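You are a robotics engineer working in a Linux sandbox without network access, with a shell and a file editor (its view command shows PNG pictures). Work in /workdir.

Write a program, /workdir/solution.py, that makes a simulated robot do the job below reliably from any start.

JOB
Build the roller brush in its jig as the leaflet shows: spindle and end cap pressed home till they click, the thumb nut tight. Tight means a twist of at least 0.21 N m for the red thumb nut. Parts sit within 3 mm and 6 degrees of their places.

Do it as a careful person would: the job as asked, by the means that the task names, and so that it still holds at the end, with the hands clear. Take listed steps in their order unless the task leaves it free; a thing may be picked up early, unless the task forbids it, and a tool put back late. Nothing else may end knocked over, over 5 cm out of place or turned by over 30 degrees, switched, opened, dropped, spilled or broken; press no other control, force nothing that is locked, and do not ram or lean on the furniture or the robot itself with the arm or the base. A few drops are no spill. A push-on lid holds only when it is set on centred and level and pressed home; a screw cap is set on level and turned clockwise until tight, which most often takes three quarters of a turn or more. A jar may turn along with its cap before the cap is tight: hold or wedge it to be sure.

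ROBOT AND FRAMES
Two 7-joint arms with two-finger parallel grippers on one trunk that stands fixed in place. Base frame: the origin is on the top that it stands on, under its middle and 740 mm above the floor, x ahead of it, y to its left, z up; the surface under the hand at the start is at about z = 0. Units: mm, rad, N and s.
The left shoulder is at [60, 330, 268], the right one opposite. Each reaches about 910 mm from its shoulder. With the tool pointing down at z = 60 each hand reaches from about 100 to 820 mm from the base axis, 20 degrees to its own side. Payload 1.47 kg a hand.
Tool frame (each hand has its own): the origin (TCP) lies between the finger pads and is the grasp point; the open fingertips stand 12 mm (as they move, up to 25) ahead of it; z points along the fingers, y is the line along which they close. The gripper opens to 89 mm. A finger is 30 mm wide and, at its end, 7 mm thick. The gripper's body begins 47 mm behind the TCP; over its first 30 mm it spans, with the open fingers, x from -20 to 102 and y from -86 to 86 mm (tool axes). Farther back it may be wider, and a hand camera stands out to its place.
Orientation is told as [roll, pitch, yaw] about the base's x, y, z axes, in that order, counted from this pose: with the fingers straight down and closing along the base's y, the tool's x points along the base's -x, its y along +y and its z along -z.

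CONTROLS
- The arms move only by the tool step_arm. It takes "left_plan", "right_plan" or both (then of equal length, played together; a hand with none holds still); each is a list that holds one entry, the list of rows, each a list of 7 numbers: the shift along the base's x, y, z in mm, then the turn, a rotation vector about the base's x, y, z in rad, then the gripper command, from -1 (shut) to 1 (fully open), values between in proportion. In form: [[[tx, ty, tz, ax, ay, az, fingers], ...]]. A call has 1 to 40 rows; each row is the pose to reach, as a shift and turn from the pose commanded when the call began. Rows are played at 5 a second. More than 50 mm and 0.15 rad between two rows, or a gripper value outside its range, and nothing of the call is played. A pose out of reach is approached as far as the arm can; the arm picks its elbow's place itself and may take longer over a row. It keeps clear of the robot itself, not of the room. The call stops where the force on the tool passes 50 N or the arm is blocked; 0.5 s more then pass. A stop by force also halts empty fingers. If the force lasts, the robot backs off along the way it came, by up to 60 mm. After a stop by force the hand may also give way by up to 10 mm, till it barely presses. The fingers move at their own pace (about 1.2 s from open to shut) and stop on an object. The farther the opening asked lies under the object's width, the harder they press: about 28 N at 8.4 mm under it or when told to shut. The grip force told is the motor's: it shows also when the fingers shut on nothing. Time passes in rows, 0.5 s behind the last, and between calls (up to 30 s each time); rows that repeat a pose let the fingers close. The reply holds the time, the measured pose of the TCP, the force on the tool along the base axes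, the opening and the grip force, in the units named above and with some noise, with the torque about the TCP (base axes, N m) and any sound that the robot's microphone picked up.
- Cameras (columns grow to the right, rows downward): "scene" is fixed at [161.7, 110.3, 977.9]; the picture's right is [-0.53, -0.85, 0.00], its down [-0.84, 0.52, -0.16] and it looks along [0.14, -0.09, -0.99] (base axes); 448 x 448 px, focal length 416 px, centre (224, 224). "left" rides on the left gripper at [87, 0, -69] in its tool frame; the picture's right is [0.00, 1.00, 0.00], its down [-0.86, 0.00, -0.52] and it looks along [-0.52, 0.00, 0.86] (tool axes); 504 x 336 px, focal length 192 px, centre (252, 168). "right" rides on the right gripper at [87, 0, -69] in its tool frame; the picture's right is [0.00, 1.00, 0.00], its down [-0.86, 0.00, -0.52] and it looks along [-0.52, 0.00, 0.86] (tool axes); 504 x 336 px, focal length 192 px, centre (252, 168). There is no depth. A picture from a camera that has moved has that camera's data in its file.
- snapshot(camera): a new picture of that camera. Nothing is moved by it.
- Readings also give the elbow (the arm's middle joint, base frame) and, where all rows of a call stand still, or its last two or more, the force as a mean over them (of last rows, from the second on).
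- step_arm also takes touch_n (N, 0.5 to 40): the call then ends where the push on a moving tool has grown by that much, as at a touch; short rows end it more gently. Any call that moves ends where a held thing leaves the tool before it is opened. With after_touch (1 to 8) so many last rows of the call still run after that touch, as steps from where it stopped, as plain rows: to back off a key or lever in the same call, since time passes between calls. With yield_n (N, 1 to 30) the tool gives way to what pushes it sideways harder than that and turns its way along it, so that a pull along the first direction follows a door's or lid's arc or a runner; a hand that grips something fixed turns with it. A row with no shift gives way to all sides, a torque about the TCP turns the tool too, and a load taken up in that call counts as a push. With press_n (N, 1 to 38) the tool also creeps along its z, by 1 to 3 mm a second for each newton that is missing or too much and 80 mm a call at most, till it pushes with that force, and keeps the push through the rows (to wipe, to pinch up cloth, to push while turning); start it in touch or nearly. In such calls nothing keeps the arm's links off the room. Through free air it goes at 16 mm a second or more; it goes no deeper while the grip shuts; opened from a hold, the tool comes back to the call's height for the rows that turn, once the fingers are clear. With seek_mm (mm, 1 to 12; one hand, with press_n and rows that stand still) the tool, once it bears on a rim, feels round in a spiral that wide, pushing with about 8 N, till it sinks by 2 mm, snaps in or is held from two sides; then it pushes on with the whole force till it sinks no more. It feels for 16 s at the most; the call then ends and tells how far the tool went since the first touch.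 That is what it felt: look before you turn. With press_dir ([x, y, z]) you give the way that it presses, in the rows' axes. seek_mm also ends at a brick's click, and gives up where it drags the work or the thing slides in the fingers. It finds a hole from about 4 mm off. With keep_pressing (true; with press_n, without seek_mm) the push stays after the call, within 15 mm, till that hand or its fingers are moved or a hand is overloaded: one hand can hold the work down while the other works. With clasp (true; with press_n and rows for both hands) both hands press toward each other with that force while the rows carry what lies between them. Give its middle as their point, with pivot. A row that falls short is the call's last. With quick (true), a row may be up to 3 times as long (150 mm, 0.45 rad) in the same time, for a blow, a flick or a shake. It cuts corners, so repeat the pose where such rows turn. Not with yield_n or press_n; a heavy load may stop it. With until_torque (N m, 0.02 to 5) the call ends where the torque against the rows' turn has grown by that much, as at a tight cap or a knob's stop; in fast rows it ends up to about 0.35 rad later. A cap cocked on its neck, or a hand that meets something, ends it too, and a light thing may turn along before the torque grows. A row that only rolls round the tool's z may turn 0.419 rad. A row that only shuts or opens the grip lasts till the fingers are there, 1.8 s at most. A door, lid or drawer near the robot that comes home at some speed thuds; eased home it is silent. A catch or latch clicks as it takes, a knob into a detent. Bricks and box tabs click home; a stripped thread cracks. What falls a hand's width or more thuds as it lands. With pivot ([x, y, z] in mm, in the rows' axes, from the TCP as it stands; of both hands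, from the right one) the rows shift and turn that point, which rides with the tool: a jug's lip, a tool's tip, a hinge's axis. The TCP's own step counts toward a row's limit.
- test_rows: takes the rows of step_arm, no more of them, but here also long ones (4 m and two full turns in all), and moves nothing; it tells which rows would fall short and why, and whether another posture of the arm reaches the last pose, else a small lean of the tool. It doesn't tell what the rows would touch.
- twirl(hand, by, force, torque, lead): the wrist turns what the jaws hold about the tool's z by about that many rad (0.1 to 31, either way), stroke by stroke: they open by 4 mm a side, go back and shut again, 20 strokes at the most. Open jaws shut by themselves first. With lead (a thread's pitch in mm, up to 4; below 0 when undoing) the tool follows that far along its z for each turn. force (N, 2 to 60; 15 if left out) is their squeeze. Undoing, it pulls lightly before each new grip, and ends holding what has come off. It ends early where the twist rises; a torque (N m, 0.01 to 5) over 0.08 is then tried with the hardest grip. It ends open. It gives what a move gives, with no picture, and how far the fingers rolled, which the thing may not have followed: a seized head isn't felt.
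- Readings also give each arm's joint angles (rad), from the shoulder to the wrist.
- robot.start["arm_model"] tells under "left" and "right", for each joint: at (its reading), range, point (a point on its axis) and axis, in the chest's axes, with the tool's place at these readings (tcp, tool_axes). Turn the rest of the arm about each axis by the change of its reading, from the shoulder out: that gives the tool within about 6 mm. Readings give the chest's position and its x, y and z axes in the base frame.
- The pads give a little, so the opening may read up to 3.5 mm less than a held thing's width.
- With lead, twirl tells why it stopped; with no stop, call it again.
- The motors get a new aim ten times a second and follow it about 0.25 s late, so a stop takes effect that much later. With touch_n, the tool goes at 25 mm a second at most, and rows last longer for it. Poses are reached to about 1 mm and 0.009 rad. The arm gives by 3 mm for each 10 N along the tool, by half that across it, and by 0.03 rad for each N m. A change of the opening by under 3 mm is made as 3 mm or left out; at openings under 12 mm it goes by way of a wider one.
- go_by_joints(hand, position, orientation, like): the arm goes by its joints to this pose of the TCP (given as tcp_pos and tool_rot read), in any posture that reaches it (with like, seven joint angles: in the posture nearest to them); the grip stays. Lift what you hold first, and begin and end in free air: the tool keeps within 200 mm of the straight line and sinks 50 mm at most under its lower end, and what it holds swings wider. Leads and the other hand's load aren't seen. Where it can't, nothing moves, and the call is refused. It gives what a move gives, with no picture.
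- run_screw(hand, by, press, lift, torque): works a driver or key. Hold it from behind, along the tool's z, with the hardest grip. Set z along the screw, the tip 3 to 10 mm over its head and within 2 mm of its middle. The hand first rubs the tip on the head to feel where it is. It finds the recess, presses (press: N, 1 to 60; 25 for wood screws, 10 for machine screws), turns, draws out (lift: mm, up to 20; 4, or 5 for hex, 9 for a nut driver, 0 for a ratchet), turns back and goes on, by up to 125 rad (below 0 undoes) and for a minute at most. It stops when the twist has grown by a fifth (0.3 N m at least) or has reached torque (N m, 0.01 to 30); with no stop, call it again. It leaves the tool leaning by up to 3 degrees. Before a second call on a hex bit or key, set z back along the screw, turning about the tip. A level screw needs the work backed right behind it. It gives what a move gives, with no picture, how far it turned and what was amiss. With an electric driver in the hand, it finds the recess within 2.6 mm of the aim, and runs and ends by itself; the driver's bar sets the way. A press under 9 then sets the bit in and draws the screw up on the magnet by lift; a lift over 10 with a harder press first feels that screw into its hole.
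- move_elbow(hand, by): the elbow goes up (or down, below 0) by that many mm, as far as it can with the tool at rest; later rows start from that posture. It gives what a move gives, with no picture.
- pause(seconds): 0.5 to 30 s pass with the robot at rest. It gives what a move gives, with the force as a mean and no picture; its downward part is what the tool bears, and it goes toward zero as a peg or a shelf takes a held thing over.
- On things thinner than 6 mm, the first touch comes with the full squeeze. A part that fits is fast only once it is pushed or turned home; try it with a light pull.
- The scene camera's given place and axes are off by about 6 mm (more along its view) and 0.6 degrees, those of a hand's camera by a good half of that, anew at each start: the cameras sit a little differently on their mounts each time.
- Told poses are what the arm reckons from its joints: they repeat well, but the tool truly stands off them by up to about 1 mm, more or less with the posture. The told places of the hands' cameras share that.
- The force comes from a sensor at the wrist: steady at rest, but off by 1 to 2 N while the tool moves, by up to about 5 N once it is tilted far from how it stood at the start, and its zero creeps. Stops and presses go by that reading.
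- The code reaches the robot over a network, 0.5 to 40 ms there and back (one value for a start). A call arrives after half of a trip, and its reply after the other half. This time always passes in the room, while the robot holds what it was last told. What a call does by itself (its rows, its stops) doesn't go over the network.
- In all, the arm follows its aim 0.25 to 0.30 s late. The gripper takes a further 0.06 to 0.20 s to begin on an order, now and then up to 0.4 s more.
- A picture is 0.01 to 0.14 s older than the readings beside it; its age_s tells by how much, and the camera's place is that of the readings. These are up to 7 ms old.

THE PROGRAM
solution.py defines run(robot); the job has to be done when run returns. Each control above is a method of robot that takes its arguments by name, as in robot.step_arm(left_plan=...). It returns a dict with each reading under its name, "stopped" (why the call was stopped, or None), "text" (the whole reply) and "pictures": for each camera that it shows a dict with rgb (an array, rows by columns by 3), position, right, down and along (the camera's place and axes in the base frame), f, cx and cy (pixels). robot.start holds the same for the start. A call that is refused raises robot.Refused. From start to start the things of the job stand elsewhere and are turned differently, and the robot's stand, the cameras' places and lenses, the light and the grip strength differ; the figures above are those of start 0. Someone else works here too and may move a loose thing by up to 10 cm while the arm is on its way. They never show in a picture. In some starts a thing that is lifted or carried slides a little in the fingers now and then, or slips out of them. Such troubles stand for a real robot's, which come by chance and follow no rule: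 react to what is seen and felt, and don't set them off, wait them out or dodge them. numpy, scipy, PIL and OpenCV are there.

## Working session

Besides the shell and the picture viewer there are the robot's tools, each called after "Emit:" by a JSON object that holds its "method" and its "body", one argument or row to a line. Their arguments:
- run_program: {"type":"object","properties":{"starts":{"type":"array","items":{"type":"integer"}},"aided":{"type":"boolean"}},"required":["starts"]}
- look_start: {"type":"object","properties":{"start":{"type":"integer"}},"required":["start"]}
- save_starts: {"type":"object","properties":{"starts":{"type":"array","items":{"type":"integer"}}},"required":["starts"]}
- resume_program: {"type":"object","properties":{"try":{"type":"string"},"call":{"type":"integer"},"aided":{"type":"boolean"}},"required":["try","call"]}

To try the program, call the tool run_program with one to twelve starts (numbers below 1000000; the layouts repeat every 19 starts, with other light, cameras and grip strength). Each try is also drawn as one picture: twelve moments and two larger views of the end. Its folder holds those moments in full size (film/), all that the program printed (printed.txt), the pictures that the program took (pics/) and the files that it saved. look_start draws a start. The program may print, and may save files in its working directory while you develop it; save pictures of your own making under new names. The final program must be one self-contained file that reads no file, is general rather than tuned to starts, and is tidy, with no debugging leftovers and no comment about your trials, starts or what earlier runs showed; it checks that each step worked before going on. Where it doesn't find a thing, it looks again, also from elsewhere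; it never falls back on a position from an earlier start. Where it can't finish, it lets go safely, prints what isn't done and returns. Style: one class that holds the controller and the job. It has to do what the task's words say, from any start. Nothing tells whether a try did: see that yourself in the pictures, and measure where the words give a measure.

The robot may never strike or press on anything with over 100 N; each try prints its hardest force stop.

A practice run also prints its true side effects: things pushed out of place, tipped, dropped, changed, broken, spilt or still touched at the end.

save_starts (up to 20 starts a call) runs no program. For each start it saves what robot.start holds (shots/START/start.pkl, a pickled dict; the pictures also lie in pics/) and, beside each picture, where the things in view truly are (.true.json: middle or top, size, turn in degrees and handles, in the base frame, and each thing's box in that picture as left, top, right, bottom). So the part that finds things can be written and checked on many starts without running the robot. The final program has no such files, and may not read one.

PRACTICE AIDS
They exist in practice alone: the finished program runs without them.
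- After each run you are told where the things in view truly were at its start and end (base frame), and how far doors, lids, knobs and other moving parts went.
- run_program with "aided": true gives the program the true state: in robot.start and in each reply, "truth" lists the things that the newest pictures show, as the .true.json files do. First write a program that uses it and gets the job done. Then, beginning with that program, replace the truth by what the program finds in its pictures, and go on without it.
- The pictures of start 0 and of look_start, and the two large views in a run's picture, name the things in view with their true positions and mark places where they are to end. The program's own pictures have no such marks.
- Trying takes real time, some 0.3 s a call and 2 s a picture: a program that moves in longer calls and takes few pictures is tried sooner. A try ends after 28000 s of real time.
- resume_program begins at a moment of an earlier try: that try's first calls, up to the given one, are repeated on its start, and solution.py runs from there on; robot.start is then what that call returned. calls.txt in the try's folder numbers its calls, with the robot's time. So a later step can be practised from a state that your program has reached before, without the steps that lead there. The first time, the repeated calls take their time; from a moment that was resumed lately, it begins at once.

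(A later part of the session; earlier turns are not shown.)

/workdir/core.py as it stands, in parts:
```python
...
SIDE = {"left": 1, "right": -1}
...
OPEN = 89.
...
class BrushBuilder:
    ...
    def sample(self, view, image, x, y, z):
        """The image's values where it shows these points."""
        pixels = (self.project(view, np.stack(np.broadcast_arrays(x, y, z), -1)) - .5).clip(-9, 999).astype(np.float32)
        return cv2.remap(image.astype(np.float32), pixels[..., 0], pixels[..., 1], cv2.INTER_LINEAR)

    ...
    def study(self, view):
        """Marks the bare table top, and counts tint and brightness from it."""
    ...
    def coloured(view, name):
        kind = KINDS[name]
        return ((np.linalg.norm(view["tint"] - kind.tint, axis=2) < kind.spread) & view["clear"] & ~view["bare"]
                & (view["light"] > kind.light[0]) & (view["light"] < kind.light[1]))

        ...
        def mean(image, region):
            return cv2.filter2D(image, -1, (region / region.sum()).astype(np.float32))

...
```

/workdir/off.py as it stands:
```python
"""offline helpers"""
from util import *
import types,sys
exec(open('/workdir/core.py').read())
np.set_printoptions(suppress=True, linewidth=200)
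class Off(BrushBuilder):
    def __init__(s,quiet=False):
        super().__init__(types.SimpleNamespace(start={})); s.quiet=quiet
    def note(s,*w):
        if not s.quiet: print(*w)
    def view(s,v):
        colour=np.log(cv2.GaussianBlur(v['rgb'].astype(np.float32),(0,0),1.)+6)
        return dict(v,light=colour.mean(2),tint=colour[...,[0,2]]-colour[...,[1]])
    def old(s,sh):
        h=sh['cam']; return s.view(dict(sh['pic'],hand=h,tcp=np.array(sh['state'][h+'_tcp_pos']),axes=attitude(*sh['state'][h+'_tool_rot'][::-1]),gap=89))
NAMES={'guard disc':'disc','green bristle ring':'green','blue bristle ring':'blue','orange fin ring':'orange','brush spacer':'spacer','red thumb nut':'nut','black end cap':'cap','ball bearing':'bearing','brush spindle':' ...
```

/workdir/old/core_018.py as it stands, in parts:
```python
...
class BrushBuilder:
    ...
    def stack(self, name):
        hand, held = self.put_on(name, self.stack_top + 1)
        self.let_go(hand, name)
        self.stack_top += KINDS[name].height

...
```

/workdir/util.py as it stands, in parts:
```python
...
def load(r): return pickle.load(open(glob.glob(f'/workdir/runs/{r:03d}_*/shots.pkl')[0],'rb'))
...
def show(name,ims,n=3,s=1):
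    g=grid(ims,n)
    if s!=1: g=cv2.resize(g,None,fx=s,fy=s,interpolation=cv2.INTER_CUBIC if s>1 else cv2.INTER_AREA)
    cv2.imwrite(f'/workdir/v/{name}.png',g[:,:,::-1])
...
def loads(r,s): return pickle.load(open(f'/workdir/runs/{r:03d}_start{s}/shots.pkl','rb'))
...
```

```bash
cd /workdir; cat > h17.py <<'E'
from off import *
import os
D=[]
for d in sorted(glob.glob('runs/02[12]_start*')):
    if not os.path.exists(d+'/state.pkl'): continue
    st=pickle.load(open(d+'/state.pkl','rb')); S=pickle.load(open(d+'/shots.pkl','rb'))
    for h in SIDE:
        V=[s for s in S if s['hand']==h and s['tag']=='survey'][:4]
        D.append(dict(run=d,hand=h,views=[{k:v for k,v in s.items() if k!='truth'} for s in V],mount=st['mount'][h],cal=h in st['socket']))
pickle.dump(D,open('fingers.pkl','wb'))
ims=[]
for d in D[:12]:
    m=np.max([v['rgb'] for v in d['views']],0)
    ims.append(cv2.resize(m[150:290,130:374],None,fx=2.5,fy=2.5,interpolation=cv2.INTER_CUBIC))
show('a',ims,3)
for d in D:
    v=d['views'][0]; print(d['run'][5:],d['hand'],d['cal'],d['mount'].round(3),round(v['f'],1),v['cx'],v['cy'],((v['position']-v['tcp'])@v['axes']).round(1),v['gap'])
E
python3 h17.py
```

```text
021_start0 left False [0.095 0.046 8.228 0.001 0.001 0.001] 191.9 252.0 168.0 [ 86.9  -0.5 -70.2] 88.8
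021_start0 right True [-0.463  1.037 -4.817 -0.004 -0.005  0.002] 191.9 252.0 168.0 [ 87.1  -0.2 -68.8] 88.8
021_start1 left True [-1.586 -4.619 -1.947  0.003  0.003 -0.002] 191.9 252.0 168.0 [ 87.6  -0.1 -70. ] 88.8
021_start1 right True [ 1.621  0.325  0.737 -0.003 -0.003  0.006] 191.9 252.0 168.0 [ 86.8   0.3 -69. ] 88.8
021_start10 left True [ 0.433 -2.348  1.785 -0.003 -0.     0.003] 191.9 252.0 168.0 [ 87.6   0.2 -70.4] 88.9
021_start10 right True [-3.027 -0.611  1.305  0.     0.007  0.003] 191.9 252.0 168.0 [ 86.8   0.5 -69. ] 88.9
021_start11 left True [-2.222 -2.631  1.759  0.001  0.004  0.004] 191.9 252.0 168.0 [ 86.9  -0.1 -70.1] 88.8
021_start11 right True [ 1.403 -3.04  -2.829 -0.009 -0.004  0.022] 191.9 252.0 168.0 [ 86.6  -0.5 -69.5] 88.8
021_start12 left True [ 1.857 -1.134 -7.843  0.001  0.002 -0.   ] 191.9 252.0 168.0 [ 86.7  -0.3 -68.8] 88.8
021_start12 right True [ 4.38  -1.172 -2.957  0.003 -0.002  0.009] 191.9 252.0 168.0 [ 87.1  -0.2 -69.3] 88.8
021_start13 left True [ 2.405 -1.465  4.648 -0.01   0.004 -0.   ] 191.9 252.0 168.0 [ 86.8   0.2 -70.1] 88.7
021_start13 right True [-3.112  0.925  4.001  0.001 -0.003  0.001] 191.9 252.0 168.0 [ 86.8  -0.4 -69.1] 88.7
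021_start14 left True [ 2.971  0.572 -0.087 -0.002 -0.009 -0.003] 191.9 252.0 168.0 [ 87.2  -0.2 -70. ] 88.9
021_start14 right False [0. 0. 0. 0. 0. 0.] 191.9 252.0 168.0 [ 86.7   0.4 -69.1] 88.9
021_start17 left True [-1.085  0.825  0.715  0.004 -0.     0.002] 191.9 252.0 168.0 [ 87.    0.4 -70.4] 88.7
021_start17 right True [-0.561  0.245  2.125 -0.004 -0.003  0.002] 191.9 252.0 168.0 [ 86.4  -0.3 -69.1] 88.7
021_start2 left True [-3.903  0.233 -2.125 -0.001  0.008  0.009] 191.9 252.0 168.0 [ 87.2   0.3 -70.2] 88.7
021_start2 right True [ 0.687 -1.176 -3.173  0.001 -0.001 -0.006] 191.9 252.0 168.0 [ 86.7  -0.5 -69.1] 88.7
021_start4 left True [ 0.75   4.417 -1.544 -0.001  0.003 -0.002] 191.9 252.0 168.0 [ 87.2  -0.1 -70.2] 88.8
021_start4 right True [ 3.417 -4.132 -3.975  0.003 -0.004  0.002] 191.9 252.0 168.0 [ 86.7   0.1 -69.2] 88.8
021_start8 left True [-3.521 -1.592  6.496 -0.008  0.002 -0.003] 191.9 252.0 168.0 [ 86.7   0.1 -70.1] 88.8
021_start8 right True [ 0.977  0.645  1.133  0.002 -0.001  0.012] 191.9 252.0 168.0 [ 86.4  -0.4 -69.3] 88.8
021_start9 left True [ 2.906  2.443 -0.114 -0.    -0.003  0.009] 191.9 252.0 168.0 [ 87.3  -0.1 -69.8] 88.8
021_start9 right True [ 1.062 -1.47  -2.585 -0.001 -0.002 -0.005] 191.9 252.0 168.0 [ 86.8   0.4 -69.3] 88.8
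022_start20 left True [-2.429  0.01   4.266  0.001  0.005  0.007] 191.9 252.0 168.0 [ 87.3   0.3 -70.1] 88.9
022_start20 right True [-1.433 -3.371  3.358  0.004 -0.003  0.005] 191.9 252.0 168.0 [ 86.3  -0.1 -69.4] 88.9
022_start22 left True [ 3.995 -0.178 -4.495  0.006  0.002 -0.001] 191.9 252.0 168.0 [ 87.5   0.  -69.8] 88.8
022_start22 right True [ 1.369  0.834 -4.872 -0.007  0.001  0.001] 191.9 252.0 168.0 [ 86.7   0.4 -69.2] 88.8
022_start23 left False [ 0.099  0.033  3.729  0.002 -0.003 -0.002] 191.9 252.0 168.0 [ 87.4   0.3 -70.4] 88.8
022_start23 right True [ 0.066  0.044 -1.025 -0.007  0.003  0.011] 191.9 252.0 168.0 [ 86.3   0.3 -69.2] 88.8
022_start24 left True [-0.07  -4.46  -2.263  0.002 -0.003 -0.004] 191.9 252.0 168.0 [ 87.6  -0.  -69.8] 88.7
022_start24 right True [ 1.1    1.91   1.441  0.006  0.001 -0.   ] 191.9 252.0 168.0 [ 86.6   0.3 -69.2] 88.7
022_start25 left True [ 4.642 -1.913 -6.435 -0.001  0.005  0.008] 191.9 252.0 168.0 [ 86.2   0.2 -69.2] 88.9
022_start25 right True [-3.228 -0.983  3.762  0.001 -0.001 -0.   ] 191.9 252.0 168.0 [ 86.4  -0.7 -69.4] 88.9
022_start28 left True [ 1.089 -0.054 -0.964 -0.005  0.004  0.006] 191.9 252.0 168.0 [ 87.8   0.1 -70.2] 88.8
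022_start28 right True [-1.31  -0.536 -3.144  0.004  0.006 -0.001] 191.9 252.0 168.0 [ 86.6   0.4 -69.3] 88.8
022_start29 left True [-2.709 -0.457  5.377  0.     0.001  0.   ] 191.9 252.0 168.0 [ 86.9   0.4 -70.2] 88.8
022_start29 right True [ 2.619  0.049 -2.214 -0.002 -0.008 -0.   ] 191.9 252.0 168.0 [ 86.1   0.3 -69.3] 88.8
022_start30 left True [ 0.047  2.932 -1.411  0.007  0.002  0.005] 191.9 252.0 168.0 [ 87.8  -0.1 -70.3] 88.8
022_start30 right True [ 2.533 -1.084  0.916 -0.001  0.003  0.005] 191.9 252.0 168.0 [ 86.6   0.5 -69. ] 88.8
022_start34 left True [ 2.723  2.1   -3.874  0.003 -0.002 -0.005] 191.9 252.0 168.0 [ 87.    0.  -70.2] 88.8
022_start34 right True [-4.194  0.223  3.107 -0.002  0.006 -0.002] 191.9 252.0 168.0 [ 86.6  -0.3 -69.3] 88.8
022_start35 left True [ 1.798  0.791  1.705 -0.002 -0.004  0.002] 191.9 252.0 168.0 [ 86.9  -0.3 -70.7] 88.7
022_start35 right True [-0.395  2.182  3.793 -0.006 -0.002  0.003] 191.9 252.0 168.0 [ 86.7  -0.4 -69.1] 88.7
022_start36 left True [-0.637  0.652 -1.85   0.008  0.002 -0.003] 191.9 252.0 168.0 [ 87.2   0.1 -70.1] 88.7
022_start36 right True [-2.165 -1.75  -1.909  0.005 -0.002 -0.001] 191.9 252.0 168.0 [ 86.6   0.3 -69.5] 88.7
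022_start37 left True [-4.388 -2.4    6.096 -0.004 -0.001 -0.01 ] 191.9 252.0 168.0 [ 87.3   0.5 -69.9] 88.7
022_start37 right True [-1.678 -1.839  1.999  0.006 -0.001 -0.001] 191.9 252.0 168.0 [ 86.5   0.3 -69.4] 88.7
```

View /workdir/v/a.png

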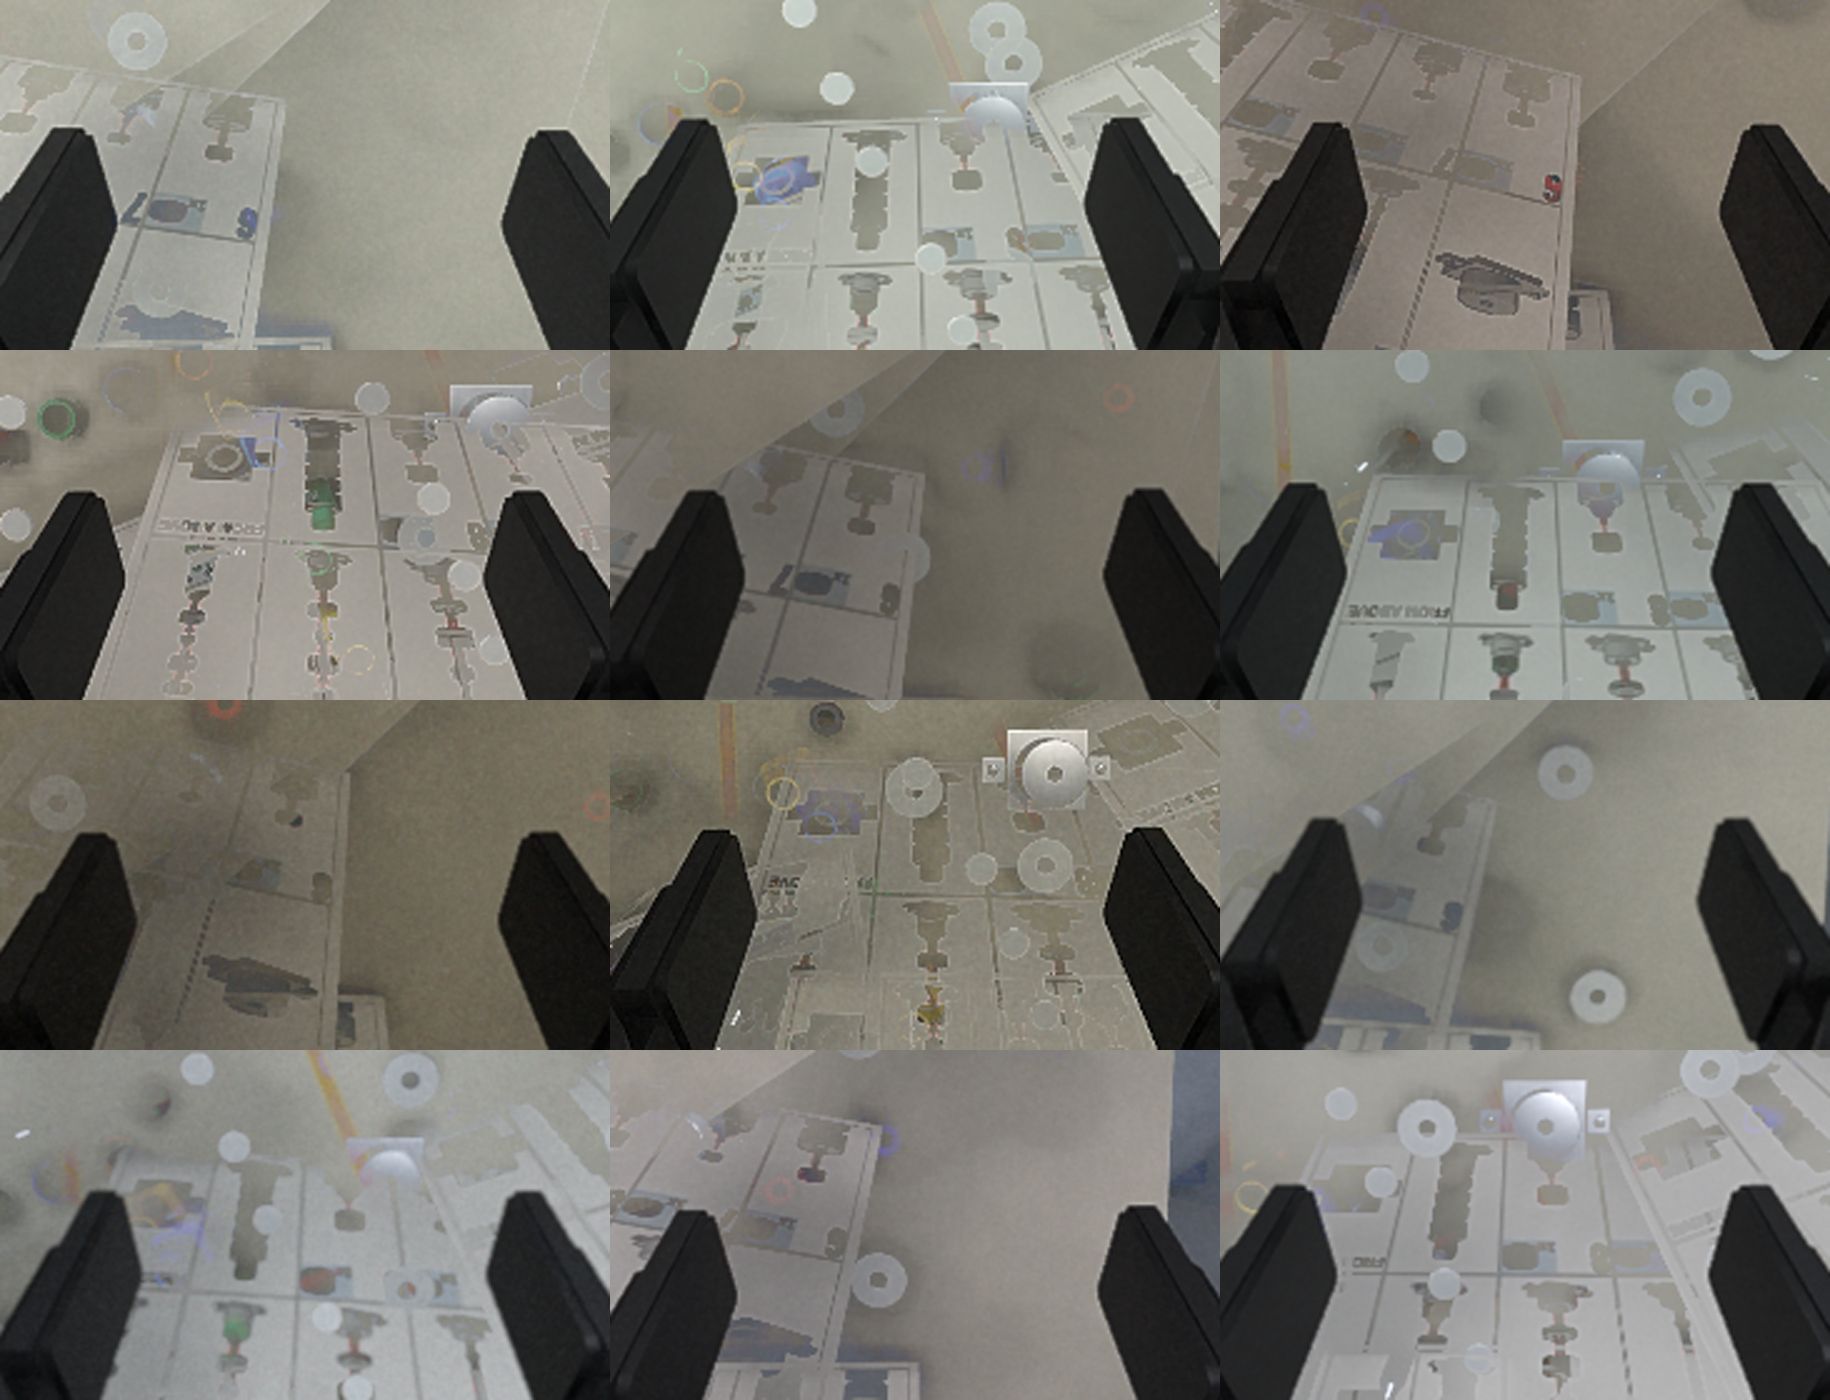

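```bash
cd /workdir; cat > h18.py <<'E'
from off import *
D=pickle.load(open('fingers.pkl','rb'))
def fingers(self,views,X=15,T=12,W=7):
    view, grey = views[0], np.max([view["rgb"].mean(2) for view in views], axis=0)
    grey=cv2.GaussianBlur(grey,(0,0),1.)
    inner=OPEN/2
    outline=[(x,inner,T,-1) for x in range(-13,15,4)]+[(-X,inner,z,-1) for z in range(-10,12,3)]+[(X,inner+W,z,1) for z in range(2,12,3)]
    x,y,z,out=np.array([(x,s*y,z,s*o) for x,y,z,o in outline for s in (1,-1)]).T
    shift=np.zeros(3)
    for step in (1.,.2):
        shifts=shift+step*np.mgrid[-11:12,-11:12,-11:12].reshape(3,-1).T
        outer,innr=(self.sample(view,grey,*np.moveaxis(view["tcp"]+(np.stack([x,y+side*out,z],1)-shifts[:,None])@view["axes"].T,-1,0)) for side in (.7,-.7))
        shift=shifts[np.tanh((outer-innr)/np.median(grey)*2).sum(1).argmax()]
    return shift
import time
R=[]
for d in D:
    b=Off(True); t=time.time(); s=fingers(b,d['views']); t=time.time()-t
    v=d['views'][0]; m=d['mount']
    # equivalent pure shift at the fingers
    c=(v['position']-v['tcp'])@v['axes']; p=np.array([0,0,12.])
    eq=m[:3]+np.cross(m[3:],p-c)
    print(d['run'][5:],d['hand'][0],d['cal'],s.round(1),eq.round(1),(s-eq).round(1),'%.2f'%t)
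    if d['cal']: R.append(s-eq)
print(np.mean(R,0),np.std(R,0))
E
python3 h18.py
```

```text
021_start0 l False [-8.  -0.6  8.2] [ 0.2 -0.1  8.3] [-8.2 -0.5 -0.1] 0.24
021_start0 r True [-1.8  1.4 -3.6] [-0.9  1.2 -5.3] [-0.9  0.2  1.7] 0.18
021_start1 l True [-2.8 -4.6 -0.4] [-1.4 -4.7 -1.7] [-1.4  0.1  1.3] 0.18
021_start1 r True [0.2 0.  2.2] [1.3 0.1 0.4] [-1.1 -0.1  1.8] 0.20
021_start10 l True [-1.4 -2.4  3.2] [ 0.4 -2.4  1.8] [-1.8 -0.   1.4] 0.19
021_start10 r True [-2.8 -1.2  2.8] [-2.5 -0.9  1.9] [-0.3 -0.3  0.9] 0.19
021_start11 l True [-2.6 -3.2  3.2] [-1.9 -3.1  2.1] [-0.7 -0.1  1.1] 0.19
021_start11 r True [ 0.2 -3.6 -1.8] [ 1.1 -4.2 -3.2] [-0.9  0.6  1.4] 0.20
021_start12 l True [ 1.6 -1.2 -7.2] [ 2.  -1.2 -7.6] [-0.4 -0.   0.4] 0.21
021_start12 r True [ 3.2 -2.2 -1.2] [ 4.2 -2.1 -3.1] [-1.  -0.1  1.9] 0.21
021_start13 l True [ 2.6 -0.6  6. ] [ 2.7 -0.6  5. ] [-0.1 -0.   1. ] 0.21
021_start13 r True [-4.2  0.6  5. ] [-3.4  0.7  3.7] [-0.8 -0.1  1.3] 0.20
021_start14 l True [1.2 1.  0.4] [ 2.2  0.9 -0.9] [-1.   0.1  1.3] 0.19
021_start14 r False [ 0.8  3.8 -1.2] [0. 0. 0.] [ 0.8  3.8 -1.2] 0.20
021_start17 l True [-1.6  0.2  2. ] [-1.1  0.4  0.7] [-0.5 -0.2  1.3] 0.21
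021_start17 r True [-1.   0.6  3.2] [-0.8  0.4  1.9] [-0.2  0.2  1.3] 0.19
021_start2 l True [-4. -1.  1.] [-3.2 -0.4 -1.4] [-0.8 -0.6  2.4] 0.20
021_start2 r True [-0.4 -0.4 -1.8] [ 0.6 -0.7 -3.2] [-1.   0.3  1.4] 0.21
021_start4 l True [0.  4.4 0.6] [ 1.   4.6 -1.3] [-1.  -0.2  1.9] 0.20
021_start4 r True [ 2. -5. -3.] [ 3.1 -4.6 -4.3] [-1.1 -0.4  1.3] 0.19
021_start8 l True [-3.8 -0.6  8.2] [-3.3 -0.7  6.7] [-0.5  0.1  1.5] 0.19
021_start8 r True [ 0.6 -0.2  2.2] [ 0.9 -0.5  1. ] [-0.3  0.3  1.2] 0.19
021_start9 l True [1.4 1.6 0.6] [ 2.7  1.7 -0.4] [-1.3 -0.1  1. ] 0.19
021_start9 r True [ 0.6 -1.2 -1. ] [ 0.9 -1.  -2.8] [-0.3 -0.2  1.8] 0.20
022_start20 l True [-3.2 -0.8  5.8] [-2.  -0.6  4.7] [-1.2 -0.2  1.1] 0.20
022_start20 r True [-2.  -4.2  5.2] [-1.7 -4.2  3.1] [-0.3 -0.   2.1] 0.20
022_start22 l True [ 2.8 -0.8 -3. ] [ 4.1 -0.6 -4.3] [-1.3 -0.2  1.3] 0.18
022_start22 r True [ 0.8  1.2 -3. ] [ 1.4  1.4 -4.8] [-0.6 -0.2  1.8] 0.19
022_start23 l False [-7.6 -4.8  4. ] [-0.1  0.1  3.5] [-7.5 -4.9  0.5] 0.20
022_start23 r True [ 0.2 -0.8  0.8] [ 0.3 -0.3 -0.8] [-0.1 -0.5  1.6] 0.21
022_start24 l True [-1.2 -4.4 -2. ] [-0.3 -4.3 -2.5] [-0.9 -0.1  0.5] 0.21
022_start24 r True [0.8 1.4 2.8] [1.2 1.5 1.6] [-0.4 -0.1  1.2] 0.21
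022_start25 l True [ 5.  -2.6 -4.8] [ 5.  -2.5 -6. ] [-0.  -0.1  1.2] 0.20
022_start25 r True [-4.  -0.4  5.6] [-3.3 -1.   3.6] [-0.7  0.6  2. ] 0.21
022_start28 l True [-0.4 -0.2  0.6] [ 1.4 -0.2 -0.6] [-1.8  0.   1.2] 0.21
022_start28 r True [-1. -1. -1.] [-0.8 -0.7 -2.6] [-0.2 -0.3  1.6] 0.19
022_start29 l True [-3.  -1.   6.4] [-2.7 -0.5  5.4] [-0.3 -0.5  1. ] 0.20
022_start29 r True [ 2.2  0.  -1.2] [ 2.   0.3 -2.9] [ 0.2 -0.3  1.7] 0.19
022_start30 l True [-1.2  1.8 -0.2] [ 0.3  2.  -1.2] [-1.5 -0.2  1. ] 0.20
022_start30 r True [ 2.4 -2.   2.4] [ 2.7 -1.5  1.1] [-0.3 -0.5  1.3] 0.20
022_start34 l True [ 1.8  2.4 -2.4] [ 2.5  2.3 -4.1] [-0.7  0.1  1.7] 0.19
022_start34 r True [-4.8  1.   5.2] [-3.7  0.5  3.6] [-1.1  0.5  1.6] 0.20
022_start35 l True [0.6 0.8 2.8] [1.5 0.8 1.4] [-0.9 -0.   1.4] 0.20
022_start35 r True [-1.8  3.2  4.6] [-0.6  2.4  3.6] [-1.2  0.8  1. ] 0.20
022_start36 l True [-1.   0.  -0.6] [-0.5  0.3 -1.7] [-0.5 -0.3  1.1] 0.19
022_start36 r True [-2.4 -2.6 -0.8] [-2.3 -2.1 -2.1] [-0.1 -0.5  1.3] 0.19
022_start37 l True [-5.4 -1.6  7.2] [-4.4 -1.2  6. ] [-1.  -0.4  1.2] 0.17
022_start37 r True [-2.4 -2.6  4.2] [-1.7 -2.3  1.9] [-0.7 -0.3  2.3] 0.18
[-0.73732701 -0.06784488  1.39225793] [0.47086103 0.30512889 0.3971596 ]
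```

```bash
cd /workdir; grep -n -E "spots cap|plan|SETBACK|fit" runs/022_start24/log.txt | tail -42 | cut -c1-170; cat > h16.py <<'E'
from off import *
S=loads(22,24); ims=[]
st=pickle.load(open('runs/022_start24/state.pkl','rb')); b=Off(); b.__dict__.update(st)
for s in S:
    if s['tag']=='sight cap':
        v=b.study(b.view(s)); m=s['rgb'].copy(); m[v['bare']]=(0,90,0); m[b.coloured(v,'cap')]=(255,0,0); ims+=[s['rgb'],m]
show('a',ims[:8],4,.9)
E
python3 h16.py
```

```text
183: 367.7 fit [149.7  -40.46] off [-2.8  -0.46] r 7.26 yaw 60.0 score 1.05 res 0.098
197: 386.5 plan left [302.5  457.5   30.4    1.66   0.  ] turn 1.2 room 26.5 cost -4.0
200: 390.5 fit [303.52 456.91] off [ 1.02 -0.59] r 6.06 yaw 8.0 score 1.18 res 0.069
204: 398.3 fit [259.35 160.16] off [-0.04  0.13] r 6.19 yaw 11.0 score 1.21 res 0.062
212: 407.9 plan left [230.   520.    24.1    2.01   0.  ] turn 1.2 room 12.9 cost -4.0
215: 411.5 fit [230.66 518.73] off [ 0.66 -1.27] r 7.23 yaw 0.0 score 1.06 res 0.164
227: 429.6 plan left [116.71  57.8   31.97  -0.36   0.45] turn 1.0 room 11.9 cost 5.0
229: 435.4 fit [118.41  58.2 ] off [-1.59  0.7 ] r 3.92 yaw 60.0 score 1.10 res 0.089
231: 439.7 plan left [129.25  80.39  31.97  -0.47   0.45] turn 0.8 room 14.7 cost 5.1
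235: 447.5 plan left [130.    80.    27.92   0.05   0.  ] turn 1.3 room 14.4 cost -3.9
237: 451.2 fit [130.89  78.67] off [-1.61 -1.33] r 4.07 yaw 0.0 score 1.07 res 0.113
262: 652.8 plan left [370.    -3.    61.99   0.     0.  ] turn 0.8 room 9.9 cost -3.2
263: 655.9 fit [369.59  -5.2 ] off [-2.41 -0.2 ] r 11.81 yaw 60.0 score 0.53 res 0.052
276: 675.6 plan right [ 162.61 -193.49   36.46   -1.46   -0.36] turn 2.4 room 32.0 cost 5.7
277: 680.7 spots cap []
287: 707.7 spots cap [(0.63, [162.0, -192.0]), (0.41, [295.0, -365.0]), (0.34, [252.0, -375.0]), (0.32, [32.0, 25.0]), (0.31, [-22.0, -42.0])]
290: 707.7 plan right [ 162.61 -193.49   36.46   -1.46   -0.36] turn 2.4 room 11.6 cost 5.3
291: 717.5 spots cap [(0.43, [168.0, -198.0])]
292: 717.5 fit [ 162.65 -202.64] off [-4.85 -5.14] r 15.89 yaw 0.0 score 0.12 res 0.428
293: 717.5 plan right [ 162.14 -195.35   36.01   -4.64    0.8 ] turn 5.6 room 22.2 cost 7.3
295: 725.8 spots cap [(0.66, [165.0, -190.0])]
296: 725.8 fit [ 164.12 -188.61] off [-1.02  1.53] r 16.00 yaw 60.0 score 1.00 res 0.145
297: 725.8 plan right [ 164.23 -189.6    36.46   -1.46   -0.36] turn 2.4 room 15.0 cost 5.2
298: 733.6 spots cap []
314: 759.4 spots cap [(0.63, [162.0, -192.0]), (0.45, [250.0, -378.0]), (0.4, [258.0, 610.0]), (0.37, [300.0, -362.0]), (0.35, [440.0, 610.0])]
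317: 759.4 plan right [ 162.61 -193.49   36.46   -1.46   -0.36] turn 2.4 room 12.4 cost 5.2
318: 768.8 spots cap [(0.36, [168.0, -198.0])]
319: 768.8 fit [ 163.94 -204.03] off [-3.56 -6.53] r 16.15 yaw 60.0 score 0.13 res 0.314
320: 768.8 plan right [ 161.05 -197.31   36.01   -4.31    0.8 ] turn 5.2 room 12.0 cost 7.2
321: 776.0 spots cap [(0.65, [164.0, -192.0])]
322: 776.0 fit [ 163.52 -188.83] off [-0.42  2.7 ] r 15.88 yaw 60.0 score 1.04 res 0.124
323: 776.0 SETBACK the cap isn't where it was seen
336: 808.6 spots cap [(0.64, [162.0, -192.0]), (0.51, [298.0, -362.0]), (0.39, [118.0, 610.0]), (0.39, [248.0, -380.0]), (0.32, [40.0, -8.0])]
341: 817.5 plan right [ 162.61 -193.49   36.46   -1.46   -0.36] turn 2.4 room 32.0 cost 5.2
343: 821.4 spots cap [(0.34, [168.0, -198.0])]
344: 821.4 fit [ 169.31 -200.56] off [ 1.81 -3.06] r 16.23 yaw 60.0 score 0.12 res 0.317
347: 825.2 plan right [ 169.36 -201.55   36.46   -1.52   -0.36] turn 2.4 room 29.1 cost 5.2
349: 829.0 spots cap []
360: 856.3 spots cap [(0.63, [162.0, -192.0]), (0.5, [298.0, -362.0]), (0.4, [125.0, 612.0]), (0.31, [298.0, 610.0]), (0.31, [432.0, 610.0])]
363: 865.4 plan left [ 162.5  -192.5    32.76    4.51    0.  ] turn 5.9 room 2.5 cost 1.6
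364: 872.1 spots cap [(0.53, [165.0, -192.0])]
365: 872.1 fit [ 164.66 -188.64] off [-0.34  3.86] r 15.91 yaw 0.0 score 0.65 res 0.178
```

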